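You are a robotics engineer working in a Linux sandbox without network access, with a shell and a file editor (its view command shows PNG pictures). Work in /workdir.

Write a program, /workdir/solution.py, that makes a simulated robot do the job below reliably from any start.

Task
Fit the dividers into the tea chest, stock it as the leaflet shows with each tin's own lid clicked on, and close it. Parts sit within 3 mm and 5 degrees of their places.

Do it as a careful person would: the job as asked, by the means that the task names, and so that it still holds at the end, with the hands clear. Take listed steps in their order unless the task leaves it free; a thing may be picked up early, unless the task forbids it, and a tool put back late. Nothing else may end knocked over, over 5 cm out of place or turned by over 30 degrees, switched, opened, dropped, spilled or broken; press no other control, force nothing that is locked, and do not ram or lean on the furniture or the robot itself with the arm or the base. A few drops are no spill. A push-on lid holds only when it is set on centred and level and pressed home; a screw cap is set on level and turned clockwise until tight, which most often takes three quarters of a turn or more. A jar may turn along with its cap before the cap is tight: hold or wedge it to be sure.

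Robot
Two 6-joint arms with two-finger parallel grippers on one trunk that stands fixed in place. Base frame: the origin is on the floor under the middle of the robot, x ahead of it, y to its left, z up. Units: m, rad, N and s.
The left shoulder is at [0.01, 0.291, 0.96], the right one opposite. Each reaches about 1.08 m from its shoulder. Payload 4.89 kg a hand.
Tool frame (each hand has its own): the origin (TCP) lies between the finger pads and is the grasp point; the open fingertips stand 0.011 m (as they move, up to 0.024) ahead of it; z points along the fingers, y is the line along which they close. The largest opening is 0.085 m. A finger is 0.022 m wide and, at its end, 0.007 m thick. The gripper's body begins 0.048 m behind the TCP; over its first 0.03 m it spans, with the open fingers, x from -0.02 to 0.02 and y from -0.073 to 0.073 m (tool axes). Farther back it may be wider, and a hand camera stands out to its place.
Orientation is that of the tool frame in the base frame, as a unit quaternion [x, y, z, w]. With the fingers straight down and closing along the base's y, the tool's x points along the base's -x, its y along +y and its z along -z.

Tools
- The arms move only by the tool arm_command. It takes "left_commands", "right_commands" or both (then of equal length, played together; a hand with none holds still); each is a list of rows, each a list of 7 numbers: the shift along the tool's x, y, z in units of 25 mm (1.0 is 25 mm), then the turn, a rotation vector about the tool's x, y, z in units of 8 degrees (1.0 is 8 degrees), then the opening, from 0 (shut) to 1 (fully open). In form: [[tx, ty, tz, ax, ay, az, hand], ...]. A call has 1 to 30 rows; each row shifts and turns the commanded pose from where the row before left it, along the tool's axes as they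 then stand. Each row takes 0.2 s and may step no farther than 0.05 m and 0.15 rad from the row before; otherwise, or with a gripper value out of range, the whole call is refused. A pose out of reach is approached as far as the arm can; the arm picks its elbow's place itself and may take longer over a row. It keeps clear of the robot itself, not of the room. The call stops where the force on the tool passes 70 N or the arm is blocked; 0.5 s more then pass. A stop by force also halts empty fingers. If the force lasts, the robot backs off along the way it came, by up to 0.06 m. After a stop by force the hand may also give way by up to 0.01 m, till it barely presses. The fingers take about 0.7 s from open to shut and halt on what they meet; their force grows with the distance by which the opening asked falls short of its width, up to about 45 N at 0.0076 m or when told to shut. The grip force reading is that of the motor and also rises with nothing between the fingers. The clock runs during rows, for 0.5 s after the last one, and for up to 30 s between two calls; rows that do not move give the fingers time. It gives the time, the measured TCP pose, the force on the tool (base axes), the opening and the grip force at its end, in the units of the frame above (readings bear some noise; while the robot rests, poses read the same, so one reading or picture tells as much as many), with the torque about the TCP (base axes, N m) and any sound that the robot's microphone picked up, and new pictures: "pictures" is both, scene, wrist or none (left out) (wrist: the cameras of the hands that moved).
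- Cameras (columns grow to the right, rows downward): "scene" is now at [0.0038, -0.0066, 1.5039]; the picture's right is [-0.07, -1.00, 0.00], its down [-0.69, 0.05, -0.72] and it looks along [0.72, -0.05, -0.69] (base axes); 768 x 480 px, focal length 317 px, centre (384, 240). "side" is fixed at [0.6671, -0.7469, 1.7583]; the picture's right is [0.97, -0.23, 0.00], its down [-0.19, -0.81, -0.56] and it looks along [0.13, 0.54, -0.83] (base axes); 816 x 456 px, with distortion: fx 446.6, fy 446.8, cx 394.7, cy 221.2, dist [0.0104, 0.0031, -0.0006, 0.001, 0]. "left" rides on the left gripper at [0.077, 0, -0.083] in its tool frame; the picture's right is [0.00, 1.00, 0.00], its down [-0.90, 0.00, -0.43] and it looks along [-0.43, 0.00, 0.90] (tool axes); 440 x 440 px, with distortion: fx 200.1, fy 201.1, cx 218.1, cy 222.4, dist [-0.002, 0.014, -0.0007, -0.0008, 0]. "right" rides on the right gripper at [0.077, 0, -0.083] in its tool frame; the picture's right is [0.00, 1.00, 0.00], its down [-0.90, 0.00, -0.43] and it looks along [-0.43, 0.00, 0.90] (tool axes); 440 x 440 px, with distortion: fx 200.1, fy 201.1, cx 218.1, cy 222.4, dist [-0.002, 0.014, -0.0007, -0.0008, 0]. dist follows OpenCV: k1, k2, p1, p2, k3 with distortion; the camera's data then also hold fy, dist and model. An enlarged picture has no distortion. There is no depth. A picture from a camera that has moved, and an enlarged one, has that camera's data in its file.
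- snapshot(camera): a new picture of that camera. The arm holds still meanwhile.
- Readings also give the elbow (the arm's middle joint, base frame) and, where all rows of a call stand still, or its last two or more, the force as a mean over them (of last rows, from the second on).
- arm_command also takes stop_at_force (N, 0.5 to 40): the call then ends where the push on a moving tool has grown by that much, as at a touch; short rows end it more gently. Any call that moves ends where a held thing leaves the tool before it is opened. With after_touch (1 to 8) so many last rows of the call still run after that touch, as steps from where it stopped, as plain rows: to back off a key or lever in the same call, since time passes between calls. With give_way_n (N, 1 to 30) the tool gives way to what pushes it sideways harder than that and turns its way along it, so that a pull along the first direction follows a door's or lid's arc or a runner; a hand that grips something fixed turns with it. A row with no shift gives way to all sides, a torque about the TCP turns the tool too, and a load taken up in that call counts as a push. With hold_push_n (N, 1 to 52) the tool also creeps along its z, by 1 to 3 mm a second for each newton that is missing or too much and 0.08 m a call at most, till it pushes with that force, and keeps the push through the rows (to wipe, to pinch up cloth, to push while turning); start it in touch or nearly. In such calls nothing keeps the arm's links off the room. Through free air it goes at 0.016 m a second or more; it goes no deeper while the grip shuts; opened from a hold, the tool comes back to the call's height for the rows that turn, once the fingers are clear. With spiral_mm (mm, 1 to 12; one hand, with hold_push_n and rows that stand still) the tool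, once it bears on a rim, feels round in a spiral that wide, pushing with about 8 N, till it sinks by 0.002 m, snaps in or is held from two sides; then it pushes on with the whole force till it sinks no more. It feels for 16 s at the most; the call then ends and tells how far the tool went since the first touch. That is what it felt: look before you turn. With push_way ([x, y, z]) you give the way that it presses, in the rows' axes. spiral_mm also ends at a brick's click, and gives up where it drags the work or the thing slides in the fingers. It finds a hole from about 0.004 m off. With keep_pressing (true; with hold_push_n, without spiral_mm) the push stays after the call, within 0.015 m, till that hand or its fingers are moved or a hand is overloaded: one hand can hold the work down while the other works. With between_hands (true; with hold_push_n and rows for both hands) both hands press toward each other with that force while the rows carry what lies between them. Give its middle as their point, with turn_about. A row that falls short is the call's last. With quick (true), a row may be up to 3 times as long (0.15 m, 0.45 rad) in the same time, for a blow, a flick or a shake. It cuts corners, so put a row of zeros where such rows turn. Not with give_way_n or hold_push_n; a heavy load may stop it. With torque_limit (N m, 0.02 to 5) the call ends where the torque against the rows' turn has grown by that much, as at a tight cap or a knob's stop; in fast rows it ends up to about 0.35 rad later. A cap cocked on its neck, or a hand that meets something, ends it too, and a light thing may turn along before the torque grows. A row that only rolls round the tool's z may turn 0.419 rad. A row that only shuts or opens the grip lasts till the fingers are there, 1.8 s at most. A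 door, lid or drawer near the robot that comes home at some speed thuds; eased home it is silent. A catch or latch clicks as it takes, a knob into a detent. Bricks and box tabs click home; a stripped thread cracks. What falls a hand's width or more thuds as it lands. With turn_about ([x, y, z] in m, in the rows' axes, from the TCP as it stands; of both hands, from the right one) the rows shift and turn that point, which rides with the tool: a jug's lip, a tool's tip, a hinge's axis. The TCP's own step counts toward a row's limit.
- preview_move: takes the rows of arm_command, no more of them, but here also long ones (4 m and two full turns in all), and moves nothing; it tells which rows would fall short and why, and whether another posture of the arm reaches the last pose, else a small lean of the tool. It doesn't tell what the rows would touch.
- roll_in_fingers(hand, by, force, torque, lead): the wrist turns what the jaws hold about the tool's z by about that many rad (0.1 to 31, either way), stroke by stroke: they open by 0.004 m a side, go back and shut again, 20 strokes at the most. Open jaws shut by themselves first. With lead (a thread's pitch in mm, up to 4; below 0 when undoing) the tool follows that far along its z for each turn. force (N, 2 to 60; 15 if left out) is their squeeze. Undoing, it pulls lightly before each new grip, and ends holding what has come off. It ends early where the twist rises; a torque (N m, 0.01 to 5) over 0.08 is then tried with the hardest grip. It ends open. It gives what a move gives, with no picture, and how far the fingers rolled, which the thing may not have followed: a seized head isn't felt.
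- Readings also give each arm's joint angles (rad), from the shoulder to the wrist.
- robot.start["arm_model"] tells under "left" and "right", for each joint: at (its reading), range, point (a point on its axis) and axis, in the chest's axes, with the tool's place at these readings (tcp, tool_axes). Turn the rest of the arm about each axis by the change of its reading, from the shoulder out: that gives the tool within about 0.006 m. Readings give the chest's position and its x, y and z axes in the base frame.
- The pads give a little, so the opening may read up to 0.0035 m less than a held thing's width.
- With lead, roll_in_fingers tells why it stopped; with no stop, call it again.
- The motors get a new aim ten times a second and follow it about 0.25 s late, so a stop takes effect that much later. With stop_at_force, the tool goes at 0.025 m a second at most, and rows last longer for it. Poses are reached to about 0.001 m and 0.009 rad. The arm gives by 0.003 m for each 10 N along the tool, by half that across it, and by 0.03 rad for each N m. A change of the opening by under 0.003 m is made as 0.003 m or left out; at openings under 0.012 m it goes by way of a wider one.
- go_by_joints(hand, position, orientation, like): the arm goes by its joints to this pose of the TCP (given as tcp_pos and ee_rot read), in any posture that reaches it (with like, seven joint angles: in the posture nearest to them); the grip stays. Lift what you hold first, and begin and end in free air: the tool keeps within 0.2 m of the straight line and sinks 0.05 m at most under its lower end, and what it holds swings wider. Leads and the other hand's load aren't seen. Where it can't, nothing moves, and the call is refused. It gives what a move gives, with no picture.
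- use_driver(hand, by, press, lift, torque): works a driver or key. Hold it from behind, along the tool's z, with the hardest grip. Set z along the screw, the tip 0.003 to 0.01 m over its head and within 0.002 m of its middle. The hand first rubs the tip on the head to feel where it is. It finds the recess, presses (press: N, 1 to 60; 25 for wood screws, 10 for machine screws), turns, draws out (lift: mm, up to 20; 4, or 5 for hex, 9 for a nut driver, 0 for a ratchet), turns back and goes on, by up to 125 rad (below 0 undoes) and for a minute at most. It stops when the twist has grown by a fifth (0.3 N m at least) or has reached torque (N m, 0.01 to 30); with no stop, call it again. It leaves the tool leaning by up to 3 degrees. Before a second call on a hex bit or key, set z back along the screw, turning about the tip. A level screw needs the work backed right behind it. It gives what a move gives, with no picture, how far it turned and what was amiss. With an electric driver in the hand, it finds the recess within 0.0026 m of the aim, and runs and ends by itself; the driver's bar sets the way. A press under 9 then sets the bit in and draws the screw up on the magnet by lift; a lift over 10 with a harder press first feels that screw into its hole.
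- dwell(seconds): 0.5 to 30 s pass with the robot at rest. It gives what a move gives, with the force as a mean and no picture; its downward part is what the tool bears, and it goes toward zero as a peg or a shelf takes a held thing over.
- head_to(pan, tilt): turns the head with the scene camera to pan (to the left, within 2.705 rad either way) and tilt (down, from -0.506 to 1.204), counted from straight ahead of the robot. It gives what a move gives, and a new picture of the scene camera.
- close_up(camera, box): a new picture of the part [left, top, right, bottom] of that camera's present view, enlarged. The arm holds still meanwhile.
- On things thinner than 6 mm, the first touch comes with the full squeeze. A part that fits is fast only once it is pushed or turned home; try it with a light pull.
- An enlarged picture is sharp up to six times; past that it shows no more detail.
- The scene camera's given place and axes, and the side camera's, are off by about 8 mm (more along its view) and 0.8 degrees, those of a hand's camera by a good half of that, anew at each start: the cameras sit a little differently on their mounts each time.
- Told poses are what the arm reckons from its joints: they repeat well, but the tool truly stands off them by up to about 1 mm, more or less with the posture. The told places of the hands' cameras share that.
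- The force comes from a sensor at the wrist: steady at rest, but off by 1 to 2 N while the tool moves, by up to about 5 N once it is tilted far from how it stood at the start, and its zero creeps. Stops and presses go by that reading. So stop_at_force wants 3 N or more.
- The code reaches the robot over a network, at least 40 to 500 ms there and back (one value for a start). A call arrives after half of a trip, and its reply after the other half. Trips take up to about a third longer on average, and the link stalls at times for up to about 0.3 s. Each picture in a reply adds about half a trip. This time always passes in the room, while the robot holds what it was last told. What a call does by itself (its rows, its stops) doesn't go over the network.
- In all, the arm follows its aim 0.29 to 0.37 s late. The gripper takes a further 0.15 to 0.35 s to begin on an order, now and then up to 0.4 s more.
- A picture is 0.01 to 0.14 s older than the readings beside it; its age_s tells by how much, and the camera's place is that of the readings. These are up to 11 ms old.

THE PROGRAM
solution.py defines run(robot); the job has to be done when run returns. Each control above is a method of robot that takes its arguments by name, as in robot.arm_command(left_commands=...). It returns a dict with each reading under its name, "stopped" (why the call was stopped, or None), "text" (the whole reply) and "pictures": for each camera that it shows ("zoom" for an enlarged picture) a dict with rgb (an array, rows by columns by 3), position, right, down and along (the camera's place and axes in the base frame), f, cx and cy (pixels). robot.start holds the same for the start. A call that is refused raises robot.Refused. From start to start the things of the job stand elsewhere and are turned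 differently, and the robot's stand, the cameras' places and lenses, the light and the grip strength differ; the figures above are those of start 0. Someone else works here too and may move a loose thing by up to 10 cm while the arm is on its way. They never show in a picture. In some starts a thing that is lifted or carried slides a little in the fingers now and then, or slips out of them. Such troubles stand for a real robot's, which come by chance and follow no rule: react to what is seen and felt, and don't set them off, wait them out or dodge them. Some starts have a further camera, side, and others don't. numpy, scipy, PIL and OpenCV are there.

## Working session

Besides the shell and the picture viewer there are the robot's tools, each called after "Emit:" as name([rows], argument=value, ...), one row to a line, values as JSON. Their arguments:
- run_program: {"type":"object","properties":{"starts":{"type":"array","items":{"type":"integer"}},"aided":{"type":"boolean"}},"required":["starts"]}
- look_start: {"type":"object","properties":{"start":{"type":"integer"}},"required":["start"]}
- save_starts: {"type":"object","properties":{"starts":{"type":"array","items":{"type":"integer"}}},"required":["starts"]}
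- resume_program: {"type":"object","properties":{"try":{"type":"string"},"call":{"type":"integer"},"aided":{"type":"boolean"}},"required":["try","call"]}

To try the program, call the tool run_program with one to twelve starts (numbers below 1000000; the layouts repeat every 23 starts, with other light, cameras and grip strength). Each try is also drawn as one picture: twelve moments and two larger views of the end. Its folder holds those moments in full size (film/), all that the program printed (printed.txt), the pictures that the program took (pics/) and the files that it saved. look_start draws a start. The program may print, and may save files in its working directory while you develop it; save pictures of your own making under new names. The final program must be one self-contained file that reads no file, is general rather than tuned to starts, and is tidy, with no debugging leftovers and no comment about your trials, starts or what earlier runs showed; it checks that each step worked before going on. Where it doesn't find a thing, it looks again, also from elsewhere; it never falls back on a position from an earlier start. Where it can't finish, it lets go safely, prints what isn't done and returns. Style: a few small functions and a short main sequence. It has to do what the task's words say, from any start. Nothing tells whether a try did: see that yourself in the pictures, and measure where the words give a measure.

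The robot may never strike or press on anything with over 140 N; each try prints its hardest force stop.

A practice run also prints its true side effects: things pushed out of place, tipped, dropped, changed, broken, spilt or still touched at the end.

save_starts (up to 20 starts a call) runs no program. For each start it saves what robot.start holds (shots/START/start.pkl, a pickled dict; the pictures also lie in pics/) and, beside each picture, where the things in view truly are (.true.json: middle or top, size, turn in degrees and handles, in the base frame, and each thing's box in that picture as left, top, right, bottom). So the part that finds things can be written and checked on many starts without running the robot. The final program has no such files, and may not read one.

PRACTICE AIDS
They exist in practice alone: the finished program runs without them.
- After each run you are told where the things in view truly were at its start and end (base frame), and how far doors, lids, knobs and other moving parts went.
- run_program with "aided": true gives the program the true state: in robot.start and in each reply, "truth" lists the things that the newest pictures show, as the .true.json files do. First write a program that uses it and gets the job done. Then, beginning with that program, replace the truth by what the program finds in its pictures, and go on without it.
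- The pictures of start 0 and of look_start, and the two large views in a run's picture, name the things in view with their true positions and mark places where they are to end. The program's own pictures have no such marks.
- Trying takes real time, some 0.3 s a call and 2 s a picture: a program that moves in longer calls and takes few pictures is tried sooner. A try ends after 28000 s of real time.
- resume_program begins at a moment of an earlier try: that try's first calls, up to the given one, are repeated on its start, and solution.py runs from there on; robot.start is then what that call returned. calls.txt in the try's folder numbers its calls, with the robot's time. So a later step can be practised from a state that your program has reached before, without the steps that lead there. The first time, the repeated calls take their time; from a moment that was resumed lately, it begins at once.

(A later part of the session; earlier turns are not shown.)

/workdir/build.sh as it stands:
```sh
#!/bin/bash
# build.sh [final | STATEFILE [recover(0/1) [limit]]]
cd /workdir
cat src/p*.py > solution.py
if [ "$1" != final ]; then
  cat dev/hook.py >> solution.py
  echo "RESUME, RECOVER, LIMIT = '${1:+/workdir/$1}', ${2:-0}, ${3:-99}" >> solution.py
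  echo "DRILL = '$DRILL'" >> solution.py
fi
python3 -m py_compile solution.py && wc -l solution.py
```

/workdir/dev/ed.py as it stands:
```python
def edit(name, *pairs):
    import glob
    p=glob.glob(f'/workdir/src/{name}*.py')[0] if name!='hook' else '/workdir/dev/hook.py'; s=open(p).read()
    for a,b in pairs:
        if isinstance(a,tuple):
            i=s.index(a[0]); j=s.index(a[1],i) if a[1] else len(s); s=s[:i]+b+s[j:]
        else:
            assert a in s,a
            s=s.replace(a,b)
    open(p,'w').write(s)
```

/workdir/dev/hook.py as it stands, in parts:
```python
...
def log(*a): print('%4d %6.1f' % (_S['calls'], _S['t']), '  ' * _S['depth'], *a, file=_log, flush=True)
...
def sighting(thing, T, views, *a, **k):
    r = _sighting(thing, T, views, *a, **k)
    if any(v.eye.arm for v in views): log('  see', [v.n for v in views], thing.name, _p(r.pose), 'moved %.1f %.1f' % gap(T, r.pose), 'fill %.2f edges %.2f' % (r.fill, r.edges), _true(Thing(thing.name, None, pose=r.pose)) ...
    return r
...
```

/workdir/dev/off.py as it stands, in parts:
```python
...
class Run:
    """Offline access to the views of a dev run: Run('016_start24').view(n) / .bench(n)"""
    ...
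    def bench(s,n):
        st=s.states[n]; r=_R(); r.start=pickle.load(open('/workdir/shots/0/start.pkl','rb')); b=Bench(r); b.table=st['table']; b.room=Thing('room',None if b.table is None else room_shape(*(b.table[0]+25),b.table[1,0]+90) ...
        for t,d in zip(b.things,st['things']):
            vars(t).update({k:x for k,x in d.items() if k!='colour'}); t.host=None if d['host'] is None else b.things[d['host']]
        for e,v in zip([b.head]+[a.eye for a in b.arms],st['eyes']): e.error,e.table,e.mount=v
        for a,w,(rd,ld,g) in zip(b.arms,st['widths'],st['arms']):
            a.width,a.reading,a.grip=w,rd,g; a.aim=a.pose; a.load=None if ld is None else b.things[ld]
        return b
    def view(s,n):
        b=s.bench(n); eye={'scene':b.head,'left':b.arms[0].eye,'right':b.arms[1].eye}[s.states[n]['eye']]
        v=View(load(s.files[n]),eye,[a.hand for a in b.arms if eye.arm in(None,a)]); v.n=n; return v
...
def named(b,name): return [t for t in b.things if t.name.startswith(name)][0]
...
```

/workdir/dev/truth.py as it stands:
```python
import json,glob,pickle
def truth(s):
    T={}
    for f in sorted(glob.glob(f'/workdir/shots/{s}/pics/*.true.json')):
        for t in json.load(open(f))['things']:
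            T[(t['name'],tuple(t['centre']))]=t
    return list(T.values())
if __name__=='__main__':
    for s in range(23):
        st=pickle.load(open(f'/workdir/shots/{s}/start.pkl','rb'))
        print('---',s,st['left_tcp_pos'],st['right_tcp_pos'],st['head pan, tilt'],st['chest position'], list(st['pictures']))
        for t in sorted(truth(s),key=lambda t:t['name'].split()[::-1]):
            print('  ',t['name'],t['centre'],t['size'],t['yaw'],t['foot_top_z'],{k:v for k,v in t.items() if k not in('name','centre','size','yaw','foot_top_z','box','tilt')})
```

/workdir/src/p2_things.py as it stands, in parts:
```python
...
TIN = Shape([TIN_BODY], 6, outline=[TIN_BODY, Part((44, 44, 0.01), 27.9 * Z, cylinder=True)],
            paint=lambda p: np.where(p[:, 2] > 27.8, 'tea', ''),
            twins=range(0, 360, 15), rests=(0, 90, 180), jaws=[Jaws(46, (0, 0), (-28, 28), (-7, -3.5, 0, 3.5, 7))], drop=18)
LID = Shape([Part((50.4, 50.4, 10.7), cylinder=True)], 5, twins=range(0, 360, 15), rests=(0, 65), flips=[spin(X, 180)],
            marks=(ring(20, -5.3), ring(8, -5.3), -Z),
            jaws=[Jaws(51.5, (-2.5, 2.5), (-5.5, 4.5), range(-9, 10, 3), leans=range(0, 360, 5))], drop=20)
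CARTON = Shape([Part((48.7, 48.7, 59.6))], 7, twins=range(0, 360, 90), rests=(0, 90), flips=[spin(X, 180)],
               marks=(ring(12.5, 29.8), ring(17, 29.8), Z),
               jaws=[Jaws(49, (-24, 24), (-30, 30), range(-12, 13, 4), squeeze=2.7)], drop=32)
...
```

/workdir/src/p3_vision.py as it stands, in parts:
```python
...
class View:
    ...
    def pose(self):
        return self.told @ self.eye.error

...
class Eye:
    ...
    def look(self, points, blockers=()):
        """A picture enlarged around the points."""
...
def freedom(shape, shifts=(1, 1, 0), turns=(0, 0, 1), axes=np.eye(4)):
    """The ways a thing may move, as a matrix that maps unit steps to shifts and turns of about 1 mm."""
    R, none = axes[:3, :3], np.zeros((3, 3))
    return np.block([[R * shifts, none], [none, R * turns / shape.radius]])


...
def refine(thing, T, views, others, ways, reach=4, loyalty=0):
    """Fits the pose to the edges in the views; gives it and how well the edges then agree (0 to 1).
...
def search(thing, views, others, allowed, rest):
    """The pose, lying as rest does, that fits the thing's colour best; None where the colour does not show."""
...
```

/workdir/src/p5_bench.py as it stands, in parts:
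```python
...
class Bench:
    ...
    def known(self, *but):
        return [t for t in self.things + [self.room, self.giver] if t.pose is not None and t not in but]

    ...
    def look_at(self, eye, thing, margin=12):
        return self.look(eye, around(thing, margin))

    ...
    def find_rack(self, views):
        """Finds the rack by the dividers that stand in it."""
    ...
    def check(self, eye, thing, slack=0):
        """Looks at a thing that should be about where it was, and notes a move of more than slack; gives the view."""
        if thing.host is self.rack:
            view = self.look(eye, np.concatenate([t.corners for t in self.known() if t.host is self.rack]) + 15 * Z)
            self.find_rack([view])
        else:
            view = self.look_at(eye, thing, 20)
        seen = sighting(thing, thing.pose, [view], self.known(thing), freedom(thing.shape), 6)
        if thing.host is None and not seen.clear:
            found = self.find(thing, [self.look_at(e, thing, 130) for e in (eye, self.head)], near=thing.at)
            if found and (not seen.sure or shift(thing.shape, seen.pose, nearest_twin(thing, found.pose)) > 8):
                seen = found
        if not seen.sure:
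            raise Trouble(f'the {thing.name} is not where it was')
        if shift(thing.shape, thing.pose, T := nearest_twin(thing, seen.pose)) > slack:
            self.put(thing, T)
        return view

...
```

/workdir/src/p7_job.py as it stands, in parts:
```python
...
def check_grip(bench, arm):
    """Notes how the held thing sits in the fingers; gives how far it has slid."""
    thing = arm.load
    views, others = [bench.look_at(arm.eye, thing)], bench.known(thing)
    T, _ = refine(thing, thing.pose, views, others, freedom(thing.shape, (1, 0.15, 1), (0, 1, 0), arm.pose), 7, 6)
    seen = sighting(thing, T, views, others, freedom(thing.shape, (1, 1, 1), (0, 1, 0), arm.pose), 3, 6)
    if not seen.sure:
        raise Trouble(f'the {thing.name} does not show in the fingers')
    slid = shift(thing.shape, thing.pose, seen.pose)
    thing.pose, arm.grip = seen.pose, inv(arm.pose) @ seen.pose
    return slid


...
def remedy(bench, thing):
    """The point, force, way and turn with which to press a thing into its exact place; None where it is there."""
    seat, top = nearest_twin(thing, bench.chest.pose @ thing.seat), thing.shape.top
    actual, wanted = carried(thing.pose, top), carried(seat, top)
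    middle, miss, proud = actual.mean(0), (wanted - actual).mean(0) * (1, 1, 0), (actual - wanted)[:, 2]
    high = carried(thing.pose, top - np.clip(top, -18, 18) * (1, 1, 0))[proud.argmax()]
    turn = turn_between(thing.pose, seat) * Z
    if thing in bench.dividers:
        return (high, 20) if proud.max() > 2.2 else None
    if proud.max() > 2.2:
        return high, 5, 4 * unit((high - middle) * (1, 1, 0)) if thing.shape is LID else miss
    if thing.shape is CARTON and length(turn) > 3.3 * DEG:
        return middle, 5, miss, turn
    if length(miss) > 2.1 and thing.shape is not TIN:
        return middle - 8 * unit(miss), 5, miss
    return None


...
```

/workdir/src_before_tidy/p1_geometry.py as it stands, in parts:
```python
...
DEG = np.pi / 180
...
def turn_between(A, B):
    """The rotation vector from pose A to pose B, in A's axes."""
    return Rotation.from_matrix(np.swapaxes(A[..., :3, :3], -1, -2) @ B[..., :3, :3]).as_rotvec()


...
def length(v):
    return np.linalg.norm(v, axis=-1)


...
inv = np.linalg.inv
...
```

```bash
cd /workdir; W=150 dev/lg 028_start94 212 275 'survey|see ' | head -60; echo; W=150 dev/lg 028_start92 590 629 'survey' | head -40
```

```text
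212 seek -> [865.3 -111.6 23.0 y-80.3 t90.0]
212 take green tea tin[865.3 -111.6 23.0 y-80.3 t90.0]
212 best -> left cost 27.6 t33 open 56 final False
214 take TROUBLE no way for the left arm
214 make_room green tea tin
214 take yellow tea tin[910.3 -148.4 27.9 y-169.2]
214 best -> right cost 2.9 t10 open 62 F
217 best -> right cost 2.9 t10 open 62 F
219 feel -> short 0.7 err [ 0.4 -0.6 -0.2] 0.41 F [0.4, -0.3, 0.5] twist 0.07
220 take -> opening 45.6 force 21.6 grip [6.5 0.0 37.0 y180.0 t170.0]
220 set_down yellow tea tin
220 onward -> tool [696.0 -90.0 65.5 y0.0 t10.0] drop 0.0 final False
222 grip change [ 0.3 0.9 -0.4] turn -0.3 slid 1.1
222 onward -> tool [696.5 -90.9 65.2 y0.0 t9.7] drop 0.0 final False
223 hover -> F [0.3, -0.3, -0.5] twist 0.03
224 STOP r8 touch [-0.4, 0.1, -1.2] [0.2, -0.3, 0.9]
224 feel -> short 6.2 err [ 0.2 -0.3 6.2] 0.26 F [0.2, -0.3, 0.9] twist 0.00
226 take green tea tin[865.3 -111.6 23.0 y-80.3 t90.0]
226 best -> left cost 28.0 t33 open 56 final False
227 take TROUBLE no way for the left arm
227 make_room green tea tin
227 take purple carton[767.8 -149.8 29.8 y126.8]
227 best -> right cost 5.8 t0 open 65 F
230 best -> right cost 5.6 t0 open 65 F
232 feel -> short 0.9 err [0.3 0. 0.8] 0.18 F [0.3, -0.4, 0.4] twist 0.02
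234 take -> opening 48.8 force 4.2 grip [0.3 0.0 43.0 y180.0 t180.0]
234 set_down purple carton
234 onward -> tool [720.2 -173.9 72.8 y30.0] drop 0.0 final False
236 grip change [-0.9 1. 1.4] turn 0.8 slid 2.4
236 onward -> tool [719.4 -175.5 74.2 y30.0 t0.8] drop 0.0 final False
237 hover -> F [0.4, 0.1, -0.5] twist 0.09
238 STOP r10 the force on the tool changed by as much as was asked; the comm [-0.2, -1.3, -1.3] [0.1, -0.4, 0.9]
238 feel -> short 4.3 err [1.2 1. 4. ] 0.24 F [0.1, -0.4, 0.9] twist -0.02
240 take green tea tin[865.3 -111.6 23.0 y-80.3 t90.0]
240 best -> left cost 26.0 t42 open 62 final False
245 best -> left cost 25.9 t42 open 62 final False
247 feel -> short 1.3 err [-0.4 -1.1 0.4] 0.42 F [-0.2, -0.1, -2.7] twist 0.28
248 take -> opening 45.2 force 21.1 grip [1.8 0.0 18.7 y180.0 t130.0]
248 set_down green tea tin
248 onward -> tool [792.6 228.6 41.3 y-30.0 t50.0] drop 0.0 final False
251 grip change [-0.6 -0. 0.1] turn -1.1 slid 1.0
251 onward -> tool [792.4 228.7 41.1 y-30.0 t48.9] drop 0.0 final False
252 hover -> F [-0.3, 0.5, -2.4] twist -0.19
253 STOP r9 touchn [0.8, -0.2, -1.6] [-0.4, 0.2, -0.1]
253 feel -> short 7.0 err [-0.1 0.4 7. ] 0.40 F [0.8, -0.2, -1.6] twist -0.07
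255 seek green tea tin(array([804. , 222. , 27.9]),)
261 seek -> [803.9 222.8 27.9 y-144.0]
261 take green tea tin[803.9 222.8 27.9 y-144.0]
261 best -> left cost 2.9 t0 open 62 F
264 best -> left cost 2.8 t0 open 62 F
266 feel -> short 0.7 err [0.5 0.5 0.1] 0.23 F [-0.4, -0.6, -0.9] twist -0.05
267 take -> opening 45.6 force 21.9 grip [7.3 0.0 35.7 y180.0 t180.0]
267 set_down green tea tin
267 onward -> tool [658.8 90.3 75.0 y3.2] drop 3.3 F
270 grip change [ 0. -0.2 -0.7] turn -0.3 slid 0.8
270 onward -> tool [659.2 90.3 75.0 y3.3 t0.3] drop 4.0 F
271 hover -> F [0.3, -0.6, -2.3] twist 0.02
272 feel -> short 0.9 err [-0.3 0.1 0.9] 0.28 F [-0.7, -0.2, -1.5] twist -0.11

590 hover -> F [-1.1, 1.5, -0.1] twist 0.17
591 STOP r10 touch [1.6, 1.1, 1.0] [-0.6, 0.8, 0.8]
591 feel -> short 1.7 err [-0.4 0.8 1.4] 0.28 F [1.6, 1.1, 1.0] twist 0.11
595 see [247] tea chest [789.8 70.3 37.0 y-10.7] moved 0.6 0.0 fill 0.22 edges 0.79 
597 see [248, 249] tea chest [790.2 70.1 37.0 y-10.8] moved 0.7 0.1 fill 0.73 edges 0.64 
597 see [248, 249] tea chest [666.0 81.9 37.0 y-1.5] moved 5.2 2.4 fill 0.22 edges 0.15 
597 see [248, 249] tea chest [676.9 82.1 37.0 y-1.3] moved 16.1 2.2 fill 0.35 edges 0.15 
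597 see [248, 249] tea chest [665.8 83.6 37.0 y-0.2] moved 6.6 1.7 fill 0.21 edges 0.16 
597 see [248, 249] tea chest [665.8 83.5 37.0 y-0.1] moved 6.5 1.7 fill 0.20 edges 0.17 
600 see [251] tea chest [789.8 70.3 37.0 y-10.7] moved 0.0 0.0 fill 0.00 edges 0.00 
602 see [252, 253] tea chest [790.6 70.6 37.0 y-10.7] moved 0.9 0.1 fill 0.75 edges 0.69 
602 see [252, 253] tea chest [665.8 82.4 37.0 y179.6] moved 5.0 0.3 fill 0.20 edges 0.15 
602 see [252, 253] tea chest [665.7 79.2 37.0 y179.5] moved 6.6 0.2 fill 0.18 edges 0.16 
602 see [252, 253] tea chest [665.9 83.5 37.0 y0.7] moved 5.0 2.0 fill 0.20 edges 0.14 
602 see [252, 253] tea chest [641.4 94.2 37.0 y1.5] moved 21.9 2.9 fill 0.19 edges 0.12 
603 see [250, 254] tea chest lid [789.1 71.4 86.2 y-10.7 t0.1] moved 1.4 0.1 fill 0.73 edges 0.80 
603 remedy -> tea chest lid off [-1.6 1.4 -0.9] proud -0.2 turn 0.4 PUSH 
603 press tea chest lid at [-6. 5.3 -3. ] force 5 drag [ 1.3 -1.7 0. ] 0.0
606 STOP r7 touchn [0.2, -0.1, 3.1] [-0.2, 0.6, 1.2]
606 feel -> short 22.7 err [-0.2 0.6 22.7] 0.27 F [0.2, -0.1, 3.1] twist 0.01
606 press TROUBLE the fingers met something on their way to the tea chest lid
606 find_again tea chest lid cpu 384 pics 257
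606 free_hands 
610 seek tea chest lid(array([789.3, 72.3, 86.1]),)
616 see [256, 257, 258] tea chest lid [1054.5 -388.9 219.6 y27.8 t48.2] moved 0.0 0.0 fill 0.00 edges 0.00 
616 see [256, 257, 258] tea chest lid [1054.5 -388.9 219.6 y27.8 t48.2] moved 0.0 0.0 fill 0.00 edges 0.00 
616 see [256, 257, 258] tea chest lid [790.6 69.6 86.5 y-10.8 t0.2] moved 1.2 0.2 fill 0.79 edges 0.70 
616 see [256, 257, 258] tea chest lid [790.6 69.5 86.5 y-10.8 t0.1] moved 1.2 0.2 fill 0.79 edges 0.70 
616 seek -> [790.6 69.6 86.5 y-10.8 t0.2]
618 see [259] tea chest [788.8 70.2 37.0 y-10.7] moved 1.9 0.1 fill 0.22 edges 0.79 
620 see [260, 261] tea chest [790.2 70.0 37.0 y-10.7] moved 0.7 0.0 fill 0.73 edges 0.65 
620 see [260, 261] tea chest [794.5 69.5 37.0 y169.2] moved 7.2 0.1 fill 0.56 edges 0.24 
620 see [260, 261] tea chest [794.5 69.5 37.0 y169.2] moved 7.2 0.1 fill 0.56 edges 0.24 
620 see [260, 261] tea chest [796.2 69.3 37.0 y169.1] moved 6.2 0.1 fill 0.56 edges 0.22 
620 see [260, 261] tea chest [794.5 69.6 37.0 y169.2] moved 7.2 0.0 fill 0.56 edges 0.24 
623 see [263] tea chest [788.8 70.2 37.0 y-10.7] moved 0.0 0.0 fill 0.00 edges 0.00 
625 see [264, 265] tea chest [790.5 70.5 37.0 y-10.7] moved 1.8 0.0 fill 0.77 edges 0.70 
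626 see [262, 266] tea chest lid [790.8 69.9 86.3 y-10.8 t0.2] moved 0.5 0.2 fill 0.74 edges 0.77 
626 remedy -> tea chest lid off [ 0.5 0.6 -0.6] proud 0.3 turn 0.5 ok 
626 free_hands 
```

```bash
cd /workdir; W=140 dev/lg 028_start95 40 205 'survey|see .*tea chest|see .*rack|mark_votes|hover ->' | awk '{ if ($2=="see" && $3 ~ /,/) next; print }' | head -120
```

```text
40 see [19] long divider [775.0 537.3 28.0 y-89.9] moved 0.1 0.0 fill 0.96 edges 0.80 
40 best -> left cost 1.3 t0 open 20 F
42 feel -> short 0.3 err [-0.2 -0.2 0. ] 0.26 F [0.1, -0.3, 0.8] twist -0.03
43 take -> opening 3.9 force 33.2 grip [-0.2 0.0 21.9 y180.0 t180.0]
43 set_down long divider
43 onward -> tool [740.9 223.1 51.9 y82.8] drop 0.0 F
44 STOP r19 the held thing left the tool; the commanded pose is now the meas [0.4, 0.4, 0.5] [0.0, 0.6, -0.3]
44 hover TROUBLE the long divider slipped out
44 set_down TROUBLE the long divider slipped out
44 find_again long divider cpu 65 pics 22
44 free_hands 
48 seek long divider(array([741.4, 235.5, 110.1]),)
54 seek -> [724.4 289.3 31.1 y-93.9 t96.4]
54 take long divider[724.4 289.3 31.1 y-93.9 t96.4]
54 best -> left cost 21.7 t13 open 60 final False
57 see [24] long divider [716.6 300.2 31.1 y-95.9 t96.4] moved 13.5 2.1 fill -0.08 edges 0.18 
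57 take TROUBLE the long divider is not where it was
57 find_again long divider cpu 79 pics 27
57 free_hands 
61 seek long divider(array([724.4, 289.3, 31.1]),)
67 seek -> [732.5 288.5 10.9 y-97.4 t102.5]
67 take long divider[732.5 288.5 10.9 y-97.4 t102.5]
67 best -> left cost 23.2 t13 open 60 final False
68 OUTLOOK long divider [704.1 256.6 128.8 y-101.6 t12.0]
70 see [29] long divider [737.8 291.8 10.9 y-99.8 t102.5] moved 6.2 2.4 fill 0.96 edges 0.73 
70 best -> left cost 22.8 t13 open 60 final False
72 STOP r12 touch [0.2, -0.1, 1.8] [-0.1, 0.5, -0.3]
72 feel -> short 4.2 err [-0.3 -0.2 4.2] 0.51 F [0.2, -0.1, 1.8] twist 0.03
74 take TROUBLE the fingers did not close on the long divider
74 find_again long divider cpu 96 pics 32
74 free_hands 
78 seek long divider(array([737.8, 291.8, 10.9]),)
92 seek -> [746.1 357.5 10.5 y93.6 t83.1]
92 take long divider[746.1 357.5 10.5 y93.6 t83.1]
92 best -> left cost 22.9 t11 open 60 final False
95 see [38] long divider [740.5 353.5 10.5 y90.3 t83.1] moved 6.9 3.3 fill 0.92 edges 0.22 
97 take TROUBLE the long divider is not where it was
97 find_again long divider cpu 121 pics 43
97 free_hands 
101 seek long divider(array([746.1, 357.5, 10.5]),)
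115 seek -> [745.9 359.6 14.1 y93.7 t84.8]
115 take long divider[745.9 359.6 14.1 y93.7 t84.8]
115 best -> left cost 23.7 t9 open 60 final False
118 see [49] long divider [756.3 357.0 14.1 y99.5 t84.8] moved 10.8 5.8 fill 0.96 edges 0.40 
120 best -> left cost 23.1 t9 open 60 final False
122 feel -> short 0.5 err [ 0. -0.5 -0.3] 0.29 F [-0.5, 0.2, 0.9] twist -0.01
124 take -> opening 43.7 force 20.0 grip [-41.1 -0.0 18.3 y0.0 t90.0]
124 hand_over left
124 onward -> tool [835.6 410.1 177.3 y172.5 t48.8] drop 0.0 F
127 see [52] long divider [791.2 401.1 169.6 y-0.0 t42.2] moved 0.2 0.1 fill 0.56 edges 0.18 
127 hand_over TROUBLE the long divider does not show in the fingers
127 find_again long divider cpu 151 pics 55
127 free_hands 
127 set_down long divider
127 onward TROUBLE no way to set the long divider down
127 hover TROUBLE no way to set the long divider down
127 set_down TROUBLE no way to set the long divider down
129 STOP r22 touch [-0.7, -1.0, 2.5] [0.0, 0.2, 0.0]
129 feel -> short 8.8 err [-2.2 -0.5 8.5] 0.10 F [-0.7, -1.0, 2.5] twist 0.02
134 seek long divider(array([789.4, 400.6, 26.2]),)
140 seek -> [813.2 419.0 2.0 y176.0 t90.0]
140 take long divider[813.2 419.0 2.0 y176.0 t90.0]
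140 best TROUBLE no way to take the long divider
140 take TROUBLE no way to take the long divider
140 make_room long divider
140 press long divider at [0. 2. 0.] force 5 drag [-90. 0. 0.] 0.0
143 STOP r10 touch [0.1, -0.1, 1.0] [0.4, 0.3, -0.4]
143 feel -> short 2.4 err [ 0.3 -0.6 2.3] 0.30 F [0.1, -0.1, 1.0] twist 0.03
145 take long divider[723.2 419.0 2.0 y176.0 t90.0]
145 best -> left cost 29.8 t0 open 60 final False
148 see [57] long divider [728.2 420.6 2.0 y176.0 t90.0] moved 5.3 0.1 fill 0.96 edges 0.62 
150 best -> left cost 29.8 t0 open 60 final False
152 STOP r11 touch [0.6, 0.0, 1.4] [0.1, 0.2, -0.4]
152 feel -> short 3.0 err [ 0.6 -0.4 2.9] 0.29 F [0.6, 0.0, 1.4] twist 0.08
154 take -> opening 43.9 force 29.8 grip [-99.4 0.0 19.8 y0.0 t90.0]
154 hand_over left
154 onward -> tool [891.4 416.7 183.2 y180.0 t48.0] drop 0.0 F
157 see [60] long divider [792.0 402.4 170.8 y0.0 t42.0] moved 0.2 0.1 fill 0.65 edges 0.80 
157 grip change [ 0.6 0.3 -0.4] turn 0.1 slid 0.9
157 take long divider[792.0 402.4 170.8 y0.0 t42.0]
157 best -> right cost 11.4 t50 open 20 F
160 see [61] long divider [789.4 404.1 170.8 y0.7 t42.0] moved 3.1 0.7 fill 0.72 edges 0.64 
160 best -> right cost 11.1 t50 open 20 F
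162 feel -> short 1.6 err [-1.4 0.4 -0.7] 0.07 F [0.0, -1.6, 1.6] twist 0.15
163 take -> opening 3.9 force 33.2 grip [-21.6 0.0 47.6 y180.0 t150.0]
167 set_down long divider
167 onward -> tool [735.6 181.1 60.4 y82.8 t30.0] drop 0.0 F
168 STOP r15 the held thing left the tool; the commanded pose is now the mea [0.5, -0.4, 0.1] [0.0, 0.3, 1.3]
168 hover TROUBLE the long divider slipped out
168 set_down TROUBLE the long divider slipped out
168 find_again long divider cpu 180 pics 64
168 free_hands 
172 seek long divider(array([743.3, 231.9, 113.7]),)
178 seek -> [754.8 253.5 48.9 y-117.2 t86.3]
178 take long divider[754.8 253.5 48.9 y-117.2 t86.3]
178 best -> left cost 23.4 t4 open 60 final False
181 see [66] long divider [755.9 251.7 48.9 y-117.4 t86.3] moved 2.1 0.2 fill 0.96 edges 0.78 
181 best -> left cost 22.8 t4 open 60 final False
183 feel -> short 0.6 err [ 0.2 -0.2 -0.5] 0.13 F [0.9, -0.2, 0.6] twist -0.05
185 take -> opening 43.9 force 32.9 grip [-95.8 0.0 47.3 y-0.0 t90.0]
185 hand_over left
185 onward -> tool [884.6 454.8 177.8 y-170.1 t51.0] drop 0.0 F
189 see [67] long divider [791.9 401.0 170.1 y24.6 t42.2] moved 0.1 0.0 fill 0.72 edges 0.59 
189 grip change [ 0.3 0.2 -0.1] turn -0.3 slid 0.7
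189 take long divider[791.9 401.0 170.1 y24.6 t42.2]
189 best -> right cost 12.1 t55 open 20 F
192 see [68] long divider [789.4 400.3 170.1 y25.1 t42.2] moved 2.6 0.5 fill 0.65 edges 0.64 
192 best -> right cost 11.9 t55 open 20 F
194 feel -> short 0.7 err [0.5 0.2 0.4] 0.07 F [-0.2, -1.9, 1.4] twist 0.08
195 take -> opening 4.4 force 33.5 grip [-13.3 0.0 52.5 y180.0 t140.0]
199 set_down long divider
199 onward -> tool [735.4 179.6 61.6 y82.8 t40.0] drop 0.0 F
204 see [72] long divider [741.3 224.4 112.7 y83.2 t0.6] moved 0.3 0.1 fill 0.58 edges 0.70 
204 grip change [-1.2 0.6 0.5] turn -0.2 slid 1.7
204 onward -> tool [737.2 172.4 61.4 y82.1 t39.8] drop 0.0 F
```

```bash
cd /workdir; cat dev/vw.py; python3 dev/vw.py 028_start93 289 293 294
```

```text
# vw.py RUN n n n ... : sheet of views with the believed poses drawn
exec(open('/workdir/dev/off.py').read())
r=Run(sys.argv[1]); ims=[]; plain='-p' in sys.argv
for n in [int(a) for a in sys.argv[2:] if a!='-p']:
    v=r.view(n); b=r.bench(n)
    im=draw(v,[] if plain else b.things,scale=1)
    if im.shape[1]>600: im=cv2.resize(im,(704,440))
    cv2.putText(im,'%d c%d'%(n,r.states[n]['call']),(5,15),0,0.5,(255,255,0)); ims.append(im)
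rows=[[]]
for im in ims:
    if sum(i.shape[1] for i in rows[-1])+im.shape[1]>1600: rows.append([])
    rows[-1].append(im)
sheet([np.hstack(x) for x in rows],1)
```

View /tmp/a.png

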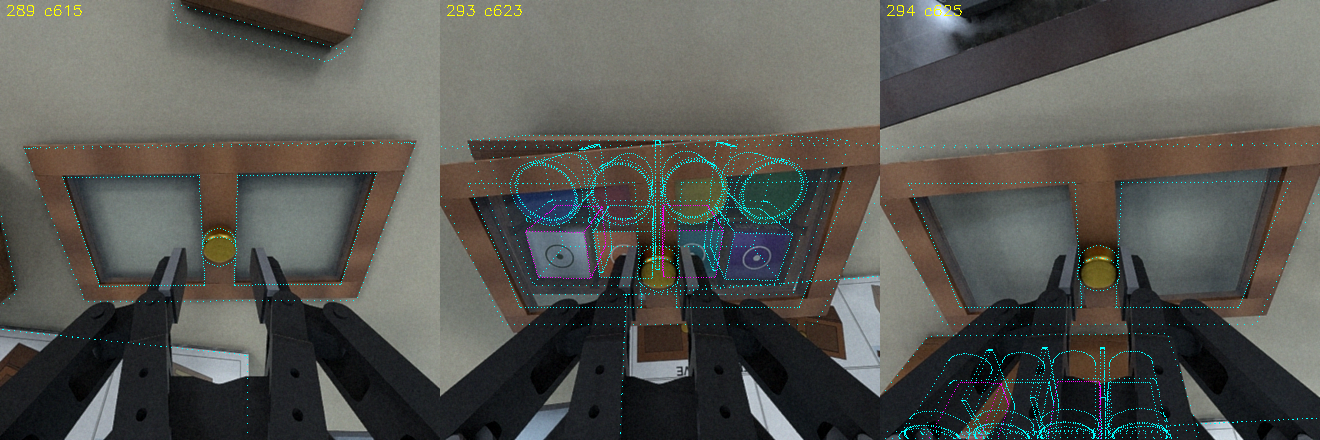

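```bash
cd /workdir; cat runs/0{17,19,20,21,22,25,27,28}_*/log.txt | grep "hover TROUBLE.*slipped\|hand_over TROUBLE.*slipped" | sed -E 's/.*the //; s/ slipped out//; s/(red|green|blue|yellow|white|orange|teal|purple) //; s/ [123]$//' | sort | uniq -c; cat dev/t_grip.py | head -30
cat > dev/t_cov2.py <<'EOF'
exec(open('/workdir/dev/off.py').read())
import re
for d in sorted(glob.glob('/workdir/runs/02[578]_*')):
    name=d.split('/')[-1]; L=open(d+'/log.txt').read().splitlines(); r=Run(name); out=[]
    for l in L:
        if m:=re.search(r'see \[(\d+)\] tea chest lid .*edges (\S+)',l):
            n=int(m[1]); b=r.bench(n); arm=[a for a in b.arms if a.load is b.cover]
            if not arm: continue
            arm=arm[0]; t=b.cover; v=[r.view(n)]; o=b.known(t); res=[]
            for turns in ((0,1,0),(0,1,1)):
                T,_=refine(t,t.pose,v,o,freedom(t.shape,(1,.15,1),turns,arm.pose),7,6)
                s=sighting(t,T,v,o,freedom(t.shape,(1,1,1),turns,arm.pose),3,6)
                D=inv(t.pose)@s.pose
                res.append('%s %s e%.2f'%(D[:3,3].round(1),(turn_between(t.pose,s.pose)/DEG).round(1),s.edges))
            print(name[4:],n,' | '.join(res),flush=True)
EOF
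python3 dev/t_cov2.py
```

```text
      5 long divider
      8 short divider
      6 tea bag carton
      4 tea chest lid
     10 tea tin
      2 tin lid
exec(open('/workdir/dev/off.py').read())
import re
for name in sys.argv[1:]:
    r=Run(name); prev=None; last=None
    for l in open(r.dir+'/log.txt'):
        if ' take ->' in l: fresh=True
        if 'grip change' in l:
            m=re.search(r'see \[(\d+), (\d+)\]',prev); ns=[int(m[1]),int(m[2])]
            if fresh:
                b=r.bench(ns[1]); a=[a for a in b.arms if a.load][0]; t=a.load; vs=[r.view(n) for n in ns]; o=b.known(t); out=[]
                tr=min(r.truth(ns[1],t.name),key=lambda x:length(x[0]-t.at),default=None)
                for views,loy,ways in ((vs[:1],6,(1,1,1)),(vs,6,(1,0,1)),(vs,0,(1,0,1))):
                    s=sighting(t,t.pose,views,o,freedom(t.shape,ways,(0,1,0),a.pose),7,loy); g=inv(a.pose)@s.pose; R=g[:3,:3]@a.grip[:3,:3].T
                    out.append('%4.1f %4.1f %4.1f r%4.1f e%.2f'%(*(g-a.grip)[:3,3],np.arctan2(R[0,2],R[0,0])/DEG,s.edges))
                print(name[-2:],a.side[0],'%3d'%ns[0],t.name.replace('tea ','')[:9].ljust(9),' | '.join(out),'' if tr is None else 'T %.0f %.0f %.0f t%s'%(*(a.pose[:3,:3].T@(tr[0]-t.at)),tr[2]))
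            fresh=False
        prev=l
start81 262 [-0.1 -0.   0.2] [-0.2  0.  -0. ] e0.72 | [-0.1 -0.1  0.2] [-0.2 -0.  -0. ] e0.72
start82 345 [-1.  -0.2  0.3] [-0.3  0.  -0. ] e0.68 | [-1.  -0.1  0.2] [-0.3  0.  -0.4] e0.75
start83 401 [0.  0.1 0. ] [-0.2  0.  -0. ] e0.75 | [ 0.   0.1 -0. ] [-0.2  0.  -0.1] e0.76
start83 449 [-0.4 -0.2  0.6] [ 0.   0.1 -0. ] e0.74 | [-0.4 -0.4  0.6] [ 0.   0.  -0.1] e0.76
start83 497 [-0.3 -0.4  0.6] [-0.  -0.2 -0. ] e0.75 | [-0.2 -0.5  0.5] [-0.  -0.1 -0.1] e0.75
start83 545 [-0.1 -0.5  0.8] [-0.  -0.3 -0. ] e0.75 | [-0.1 -0.7  0.7] [-0.  -0.3 -0.2] e0.76
start83 593 [-0.2  0.1  0.2] [-0.  -0.3  0. ] e0.68 | [-0.2  0.1  0.4] [-0.  -0.5  0. ] e0.67
start83 641 [ 0.1 -0.4  1.4] [-0.  0. -0.] e0.74 | [ 0.1 -0.3  1.4] [-0. -0.  0.] e0.74
start83 689 [-0.3 -0.5  0.7] [-0.  -0.4 -0. ] e0.76 | [-0.3 -0.7  0.8] [-0.  -0.5 -0.1] e0.77
start83 737 [-0.1 -0.9  0.2] [-0.  0.  0.] e0.72 | [-0.1 -0.6  0.2] [-0.   0.   0.3] e0.75
start83 785 [ 0.1 -0.1  0.2] [-0.  -0.3  0. ] e0.73 | [ 0.1 -0.4  0.2] [-0.  -0.4 -0.3] e0.76
start83 833 [-0.3 -0.2  0.7] [ 0.  -0.3  0. ] e0.76 | [-0.3 -0.4  0.7] [ 0.  -0.4 -0.1] e0.76
start83 881 [ 0.4 -0.8 -0.3] [-0.  -0.1  0. ] e0.74 | [ 0.4 -0.7 -0.4] [0.  0.  0.1] e0.74
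start83 929 [ 0.2 -0.4  0.2] [ 0.  -0.3  0. ] e0.73 | [ 0.2 -0.4  0.2] [-0.  -0.3  0.1] e0.73
start85 355 [-0.3 -0.4  0.4] [ 0.2 -0.   0. ] e0.68 | [-0.2 -0.4  0.3] [ 0.2  0.  -0.3] e0.73
start86 306 [-0.2  0.2  0.2] [-0.4  0.  -0. ] e0.72 | [-0.1  0.2  0.2] [-0.4  0.  -0.2] e0.75
start87 353 [-0.2  0.3  0.3] [-0.2 -0.  -0. ] e0.73 | [-0.3  0.2  0.3] [-0.2 -0.1  0.1] e0.74
start88 384 [ 0.  -0.4  0.2] [-0.1  0.1 -0. ] e0.72 | [ 0.1 -0.4  0.4] [-0.2  0.2  0.2] e0.75
start105 233 [-0.4 -0.2 -0.2] [-0.3  0.  -0. ] e0.70 | [-0.4 -0.1 -0.2] [-0.2  0.   0.2] e0.73
start126 219 [-0.5 -0.3  1.2] [-0.3 -0.1 -0. ] e0.59 | [-0.6 -0.3  1.2] [-0.3 -0.1  0.6] e0.74
start131 234 [0.1 0.2 0.2] [ 0.2  0.1 -0. ] e0.72 | [0.2 0.2 0.2] [ 0.1  0.1 -0.2] e0.74
start90 237 [-0.6 -0.6  0.3] [-0.  0.  0.] e0.71 | [-0.6 -0.6  0.4] [-0.1 -0.   0.2] e0.74
start100 219 [-0.1 -0.4  1. ] [-0. -0.  0.] e0.63 | [-0.5 -0.8  1.3] [-0.  -0.3 -0.5] e0.63
start113 247 [-0.   0.3 -0.7] [-0.4  0.1 -0. ] e0.77 | [ 0.   0.2 -0.7] [-0.4  0.1 -0.1] e0.78
start89 256 [-0.7  0.   0.8] [ 0.1  0.  -0. ] e0.74 | [-0.7  0.   0.8] [ 0.   0.  -0.1] e0.74
start91 288 [ 0.4 -0.2 -0.4] [-0.3 -0.1  0. ] e0.66 | [ 0.4 -0.3 -0.4] [-0.1 -0.   0.3] e0.70
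start92 246 [ 0.5 -0.2 -0. ] [-0.  0. -0.] e0.74 | [ 0.5 -0.1 -0.1] [ 0.1 -0.  -0.1] e0.74
start93 293 [ 1.  -3.7  0.7] [ 5. -0. -0.] e0.32 | [ 0.2 -0.1 -0. ] [ 0.4 -0.1  4.4] e0.75
start93 294 [ 2.8  0.8 -2. ] [-3.9  0.  -0. ] e0.31 | [ 0.2 -0.2  0.2] [ 0.4 -0.1  4.4] e0.76
start93 301 [0.2 0.2 0.2] [ 0.3 -0.  -0. ] e0.73 | [0.2 0.2 0.2] [ 0.3 -0.   0. ] e0.73
start94 250 [ 0.5 -0.4  0.3] [-0.4  0.1  0. ] e0.66 | [ 0.5 -0.4  0.3] [-0.2  0.  -0.3] e0.71
start95 307 [-0.4 -0.5 -0.3] [0.  0.1 0. ] e0.78 | [-0.4 -0.5 -0.3] [0.  0.1 0. ] e0.78
start96 249 [-0.2  0.1 -0.6] [-0.2 -0.2  0. ] e0.73 | [-0.1  0.1 -0.6] [-0.1 -0.1  0.1] e0.73
start97 215 [0.6 0.3 0.3] [0.2 0.  0. ] e0.72 | [0.6 0.5 0.2] [-0.2 -0.1 -0.3] e0.78
start98 226 [-0.7 -0.1  0.6] [-0.2  0.  -0. ] e0.66 | [-0.8 -0.   0.5] [ 0.1 -0.  -0.4] e0.76
start99 244 [-0.3 -0.3  0.5] [-0.  0. -0.] e0.73 | [-0.3 -0.3  0.5] [ 0.1 -0.   0.2] e0.77
```

```bash
cd /workdir; python3 - <<'EOF'
exec(open('/workdir/dev/ed.py').read())
edit('p7',
('''    """Notes how the held thing sits in the fingers; gives how far it has slid."""
    thing = arm.load
    views, others = [bench.look_at(arm.eye, thing)], bench.known(thing)
    T, _ = refine(thing, thing.pose, views, others, freedom(thing.shape, (1, 0.15, 1), (0, 1, 0), arm.pose), 7, 6)
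    seen = sighting(thing, T, views, others, freedom(thing.shape, (1, 1, 1), (0, 1, 0), arm.pose), 3, 6)
''','''    """Notes how the held thing sits in the fingers; gives how far it has slid. The cover may also turn on its knob."""
    thing, turns = arm.load, (0, 1, arm.load is bench.cover)
    views, others = [bench.look_at(arm.eye, thing)], bench.known(thing)
    T, _ = refine(thing, thing.pose, views, others, freedom(thing.shape, (1, 0.15, 1), turns, arm.pose), 7, 6)
    seen = sighting(thing, T, views, others, freedom(thing.shape, (1, 1, 1), turns, arm.pose), 3, 6)
'''),
("if length(miss) > 2.1 and thing.shape is not TIN:","if length(miss) > 2.1 and thing.shape in (LID, CARTON):"))
EOF
cat > dev/t_rack.py <<'EOF'
exec(open('/workdir/dev/off.py').read())
import re
for d in sorted(glob.glob('/workdir/runs/02[578]_*')):
    name=d.split('/')[-1]; L=open(d+'/log.txt').read().splitlines(); r=Run(name); out=[]
    for a,l in zip(L,L[1:]):
        if (k:=re.search(r'see \[(\d+)\] rack',a)) and (m:=re.search(r'see \[(\d+)\] (.*divider ?\d?) \[(\S+) (\S+) \S+ yaw (\S+).*fill (\S+) edges (\S+)',l)):
            n=int(m[1]); b=r.bench(n); t=named(b,m[2].strip()); v=r.view(n)
            s=sighting(t,t.pose,[v],b.known(t),freedom(t.shape),6)
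            d_=np.hypot(s.pose[0,3]-float(m[3]),s.pose[1,3]-float(m[4]))
            out.append('%.1f%s'%(d_,'' if s.clear else '(unclear)'))
    print(name,' '.join(out),flush=True)
EOF
python3 dev/t_rack.py
```

```text
025_start81 0.0 0.1 0.0 0.0 0.1 0.0
025_start82 0.0 0.0 0.1 2.4(unclear)
025_start83 0.0 0.0 0.0 0.0(unclear)
025_start84 0.0(unclear) 0.1 0.0 0.0(unclear) 0.8(unclear)
025_start85 0.0(unclear) 0.0 0.1(unclear) 0.1(unclear)
025_start86 0.0 0.1 0.0 0.1
025_start87 0.0(unclear) 0.0(unclear) 34.2(unclear) 0.0(unclear) 0.7(unclear) 34.3(unclear)
025_start88 0.1 0.0 0.0 0.0 4.9(unclear) 0.1
027_start105 0.0 0.1 0.1 0.1
027_start126 0.0 0.0(unclear) 0.3 0.4
027_start131 0.0 0.1 0.1 0.5
027_start90 0.1(unclear) 0.1(unclear) 0.4 7.1(unclear)
028_start100 0.0 0.1(unclear) 0.0(unclear) 0.0(unclear)
028_start113 0.0 0.1 0.1 0.0(unclear)
028_start89 0.0(unclear) 0.0 0.0 0.0 0.8(unclear)
028_start91 0.1 0.0(unclear) 0.0 0.0 0.0(unclear)
028_start92 0.1 0.0 0.1 0.4
028_start93 0.0 0.1(unclear) 0.1 0.1(unclear)
028_start94 0.1 0.0 0.1 0.0(unclear)
028_start95 0.0 68.5(unclear) 70.2 70.3 70.3 70.4 14.1 39.0(unclear) 40.2 13.6(unclear) 39.3(unclear) 22.1 7.6(unclear) 0.0
028_start96 0.0 7.5(unclear) 8.1(unclear) 0.0(unclear)
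028_start97 0.0 0.1 0.0 0.0 0.0
028_start98 0.0 0.1 0.0 0.0
028_start99 0.0(unclear) 0.0(unclear) 0.1(unclear) 0.1(unclear)
```

```bash
cd /workdir; python3 - <<'EOF'
exec(open('/workdir/dev/ed.py').read())
edit('p5',
('''            view = self.look(eye, np.concatenate([t.corners for t in self.known() if t.host is self.rack]) + 15 * Z)
            self.find_rack([view])
        else:
            view = self.look_at(eye, thing, 20)
        seen = sighting(thing, thing.pose, [view], self.known(thing), freedom(thing.shape), 6)
        if thing.host is None and not seen.clear:
''','''            view = self.look(eye, np.concatenate([t.corners for t in self.known() if t.host is self.rack]) + 15 * Z)
        else:
            view = self.look_at(eye, thing, 20)
        seen = sighting(thing, thing.pose, [view], self.known(thing), freedom(thing.shape), 6)
        if thing.host is self.rack and not seen.clear:
            self.find_rack([view])
            seen = sighting(thing, thing.pose, [view], self.known(thing), freedom(thing.shape), 6)
        elif thing.host is None and not seen.clear:
'''))
EOF
./build.sh; W=150 dev/lg 028_start95 50 120 'survey|see .*tea chest|see .*rack|mark_votes|hover ->|best|free_hands|TROUBLE' | grep "see \[.*,\|seek" | cut -c1-125 | head -50; python3 dev/vw.py 028_start95 21 22 23 24 35 36 37 38 49
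```

```text
2029 solution.py
54 see [21, 22, 23] long divider [724.8 292.0 29.0 y-93.9 t81.2] moved 11.6 0.9 fill 0.89 edges 0.37 
54 see [21, 22, 23] long divider [724.4 289.3 31.1 y-93.9 t83.6] moved 12.6 3.5 fill 0.90 edges 0.42 
54 see [21, 22, 23] long divider [725.1 288.4 22.6 y-94.1 t94.8] moved 8.5 2.6 fill 0.91 edges 0.40 
54 see [21, 22, 23] long divider [724.4 288.0 29.7 y-93.9 t94.3] moved 15.6 5.6 fill 0.92 edges 0.40 
54 see [21, 22, 23] long divider [739.3 225.5 32.9 y82.6 t1.2] moved 4.0 1.2 fill 0.35 edges 0.17 
54 see [21, 22, 23] long divider [738.2 224.4 33.9 y83.4 t4.5] moved 4.9 4.6 fill 0.41 edges 0.18 
54 seek -> [724.4 289.3 31.1 y-93.9 t96.4]
61 seek long divider(array([724.4, 289.3, 31.1]),)
67 see [26, 27, 28] long divider [732.5 288.5 10.9 y-97.4 t77.5] moved 4.7 0.5 fill 0.85 edges 0.48 
67 see [26, 27, 28] long divider [733.1 289.6 8.3 y-97.4 t75.9] moved 4.3 1.3 fill 0.82 edges 0.46 
67 see [26, 27, 28] long divider [725.6 288.6 35.0 y-94.2 t94.6] moved 13.9 2.7 fill 0.89 edges 0.32 
67 see [26, 27, 28] long divider [724.4 285.1 45.1 y-94.4 t95.4] moved 23.3 3.8 fill 0.89 edges 0.36 
67 see [26, 27, 28] long divider [740.1 223.7 27.7 y82.2 t0.3] moved 2.4 0.7 fill 0.39 edges 0.26 
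67 see [26, 27, 28] long divider [739.4 225.5 28.6 y81.8 t3.4] moved 3.1 3.5 fill 0.39 edges 0.24 
67 seek -> [732.5 288.5 10.9 y-97.4 t102.5]
78 seek long divider(array([737.8, 291.8, 10.9]),)
84 see [31, 32, 33] long divider [742.0 374.5 46.7 y-87.5 t83.5] moved 7.8 3.4 fill 0.87 edges 0.38 
84 see [31, 32, 33] long divider [742.1 368.3 48.8 y-87.0 t82.2] moved 10.5 2.1 fill 0.80 edges 0.36 
84 see [31, 32, 33] long divider [746.5 366.1 20.6 y94.7 t85.6] moved 6.0 2.1 fill 0.75 edges 0.27 
84 see [31, 32, 33] long divider [747.5 363.3 15.1 y94.5 t84.0] moved 4.2 1.1 fill 0.74 edges 0.30 
84 see [31, 32, 33] long divider [746.9 218.6 32.3 y81.0 t2.1] moved 7.9 2.8 fill 0.07 edges 0.06 
84 see [31, 32, 33] long divider [748.8 217.8 30.9 y78.4 t1.5] moved 9.7 4.7 fill 0.07 edges 0.09 
92 see [35, 36, 37] long divider [744.2 361.6 8.2 y92.4 t83.7] moved 3.5 0.7 fill 0.87 edges 0.37 
92 see [35, 36, 37] long divider [746.1 357.5 10.5 y93.6 t83.1] moved 7.6 2.8 fill 0.88 edges 0.42 
92 see [35, 36, 37] long divider [743.0 362.7 33.8 y92.0 t90.7] moved 9.5 1.2 fill 0.89 edges 0.32 
92 see [35, 36, 37] long divider [742.9 363.0 37.0 y91.9 t89.1] moved 12.6 2.1 fill 0.88 edges 0.37 
92 see [35, 36, 37] long divider [736.4 220.2 35.3 y82.1 t0.3] moved 7.6 0.8 fill 0.36 edges 0.06 
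92 see [35, 36, 37] long divider [728.8 227.8 42.8 y82.9 t1.5] moved 18.1 1.5 fill 0.33 edges 0.08 
92 see [35, 36, 37] long divider [744.7 355.7 2.0 y92.4 t90.0] moved 2.2 1.1 fill 0.97 edges 0.35 
92 seek -> [746.1 357.5 10.5 y93.6 t83.1]
97 see [39, 40] long divider [740.7 352.7 10.5 y90.5 t83.1] moved 7.2 3.1 fill 0.29 edges 0.23 
97 see [39, 40] long divider [779.0 382.6 22.0 y-53.8] moved 4.7 0.8 fill 0.33 edges 0.10 
97 see [39, 40] long divider [784.0 415.4 22.0 y-56.2] moved 34.2 1.6 fill -0.00 edges 0.05 
97 see [39, 40] long divider [776.4 386.3 22.0 y125.5] moved 8.8 0.0 fill 0.36 edges 0.13 
97 see [39, 40] long divider [783.4 415.6 22.0 y120.2] moved 34.4 5.3 fill 0.01 edges 0.06 
97 see [39, 40] long divider [764.4 403.6 22.0 y-54.8] moved 11.2 0.2 fill 0.41 edges 0.16 
97 see [39, 40] long divider [796.8 416.3 22.0 y-56.6] moved 36.1 2.0 fill -0.34 edges 0.07 
101 seek long divider(array([746.1, 357.5, 10.5]),)
107 see [42, 43, 44] long divider [748.5 363.5 15.2 y95.2 t75.7] moved 5.3 1.6 fill 0.85 edges 0.27 
107 see [42, 43, 44] long divider [748.8 362.0 14.6 y95.5 t76.3] moved 4.2 2.9 fill 0.84 edges 0.29 
107 see [42, 43, 44] long divider [750.3 360.3 13.6 y-84.2 t97.5] moved 4.2 1.2 fill 0.84 edges 0.26 
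107 see [42, 43, 44] long divider [748.6 357.4 18.6 y-84.9 t100.8] moved 10.1 3.5 fill 0.82 edges 0.28 
107 see [42, 43, 44] long divider [737.0 227.5 35.3 y83.2 t1.3] moved 7.8 1.3 fill 0.18 edges 0.09 
107 see [42, 43, 44] long divider [733.4 227.4 35.0 y84.3 t2.9] moved 9.9 3.2 fill 0.17 edges 0.10 
115 see [46, 47, 48] long divider [744.4 362.9 7.4 y92.5 t83.9] moved 2.4 0.8 fill 0.88 edges 0.37 
115 see [46, 47, 48] long divider [745.9 359.6 14.1 y93.7 t84.8] moved 9.5 3.2 fill 0.86 edges 0.43 
115 see [46, 47, 48] long divider [743.4 362.0 31.9 y92.2 t85.3] moved 7.0 2.2 fill 0.87 edges 0.37 
115 see [46, 47, 48] long divider [743.0 361.1 35.9 y92.1 t85.5] moved 11.0 2.2 fill 0.87 edges 0.39 
115 see [46, 47, 48] long divider [736.5 219.7 34.9 y85.1 t0.7] moved 7.5 2.4 fill 0.32 edges 0.07 
115 see [46, 47, 48] long divider [728.5 220.1 35.6 y83.3] moved 14.0 0.5 fill 0.36 edges 0.07 
```

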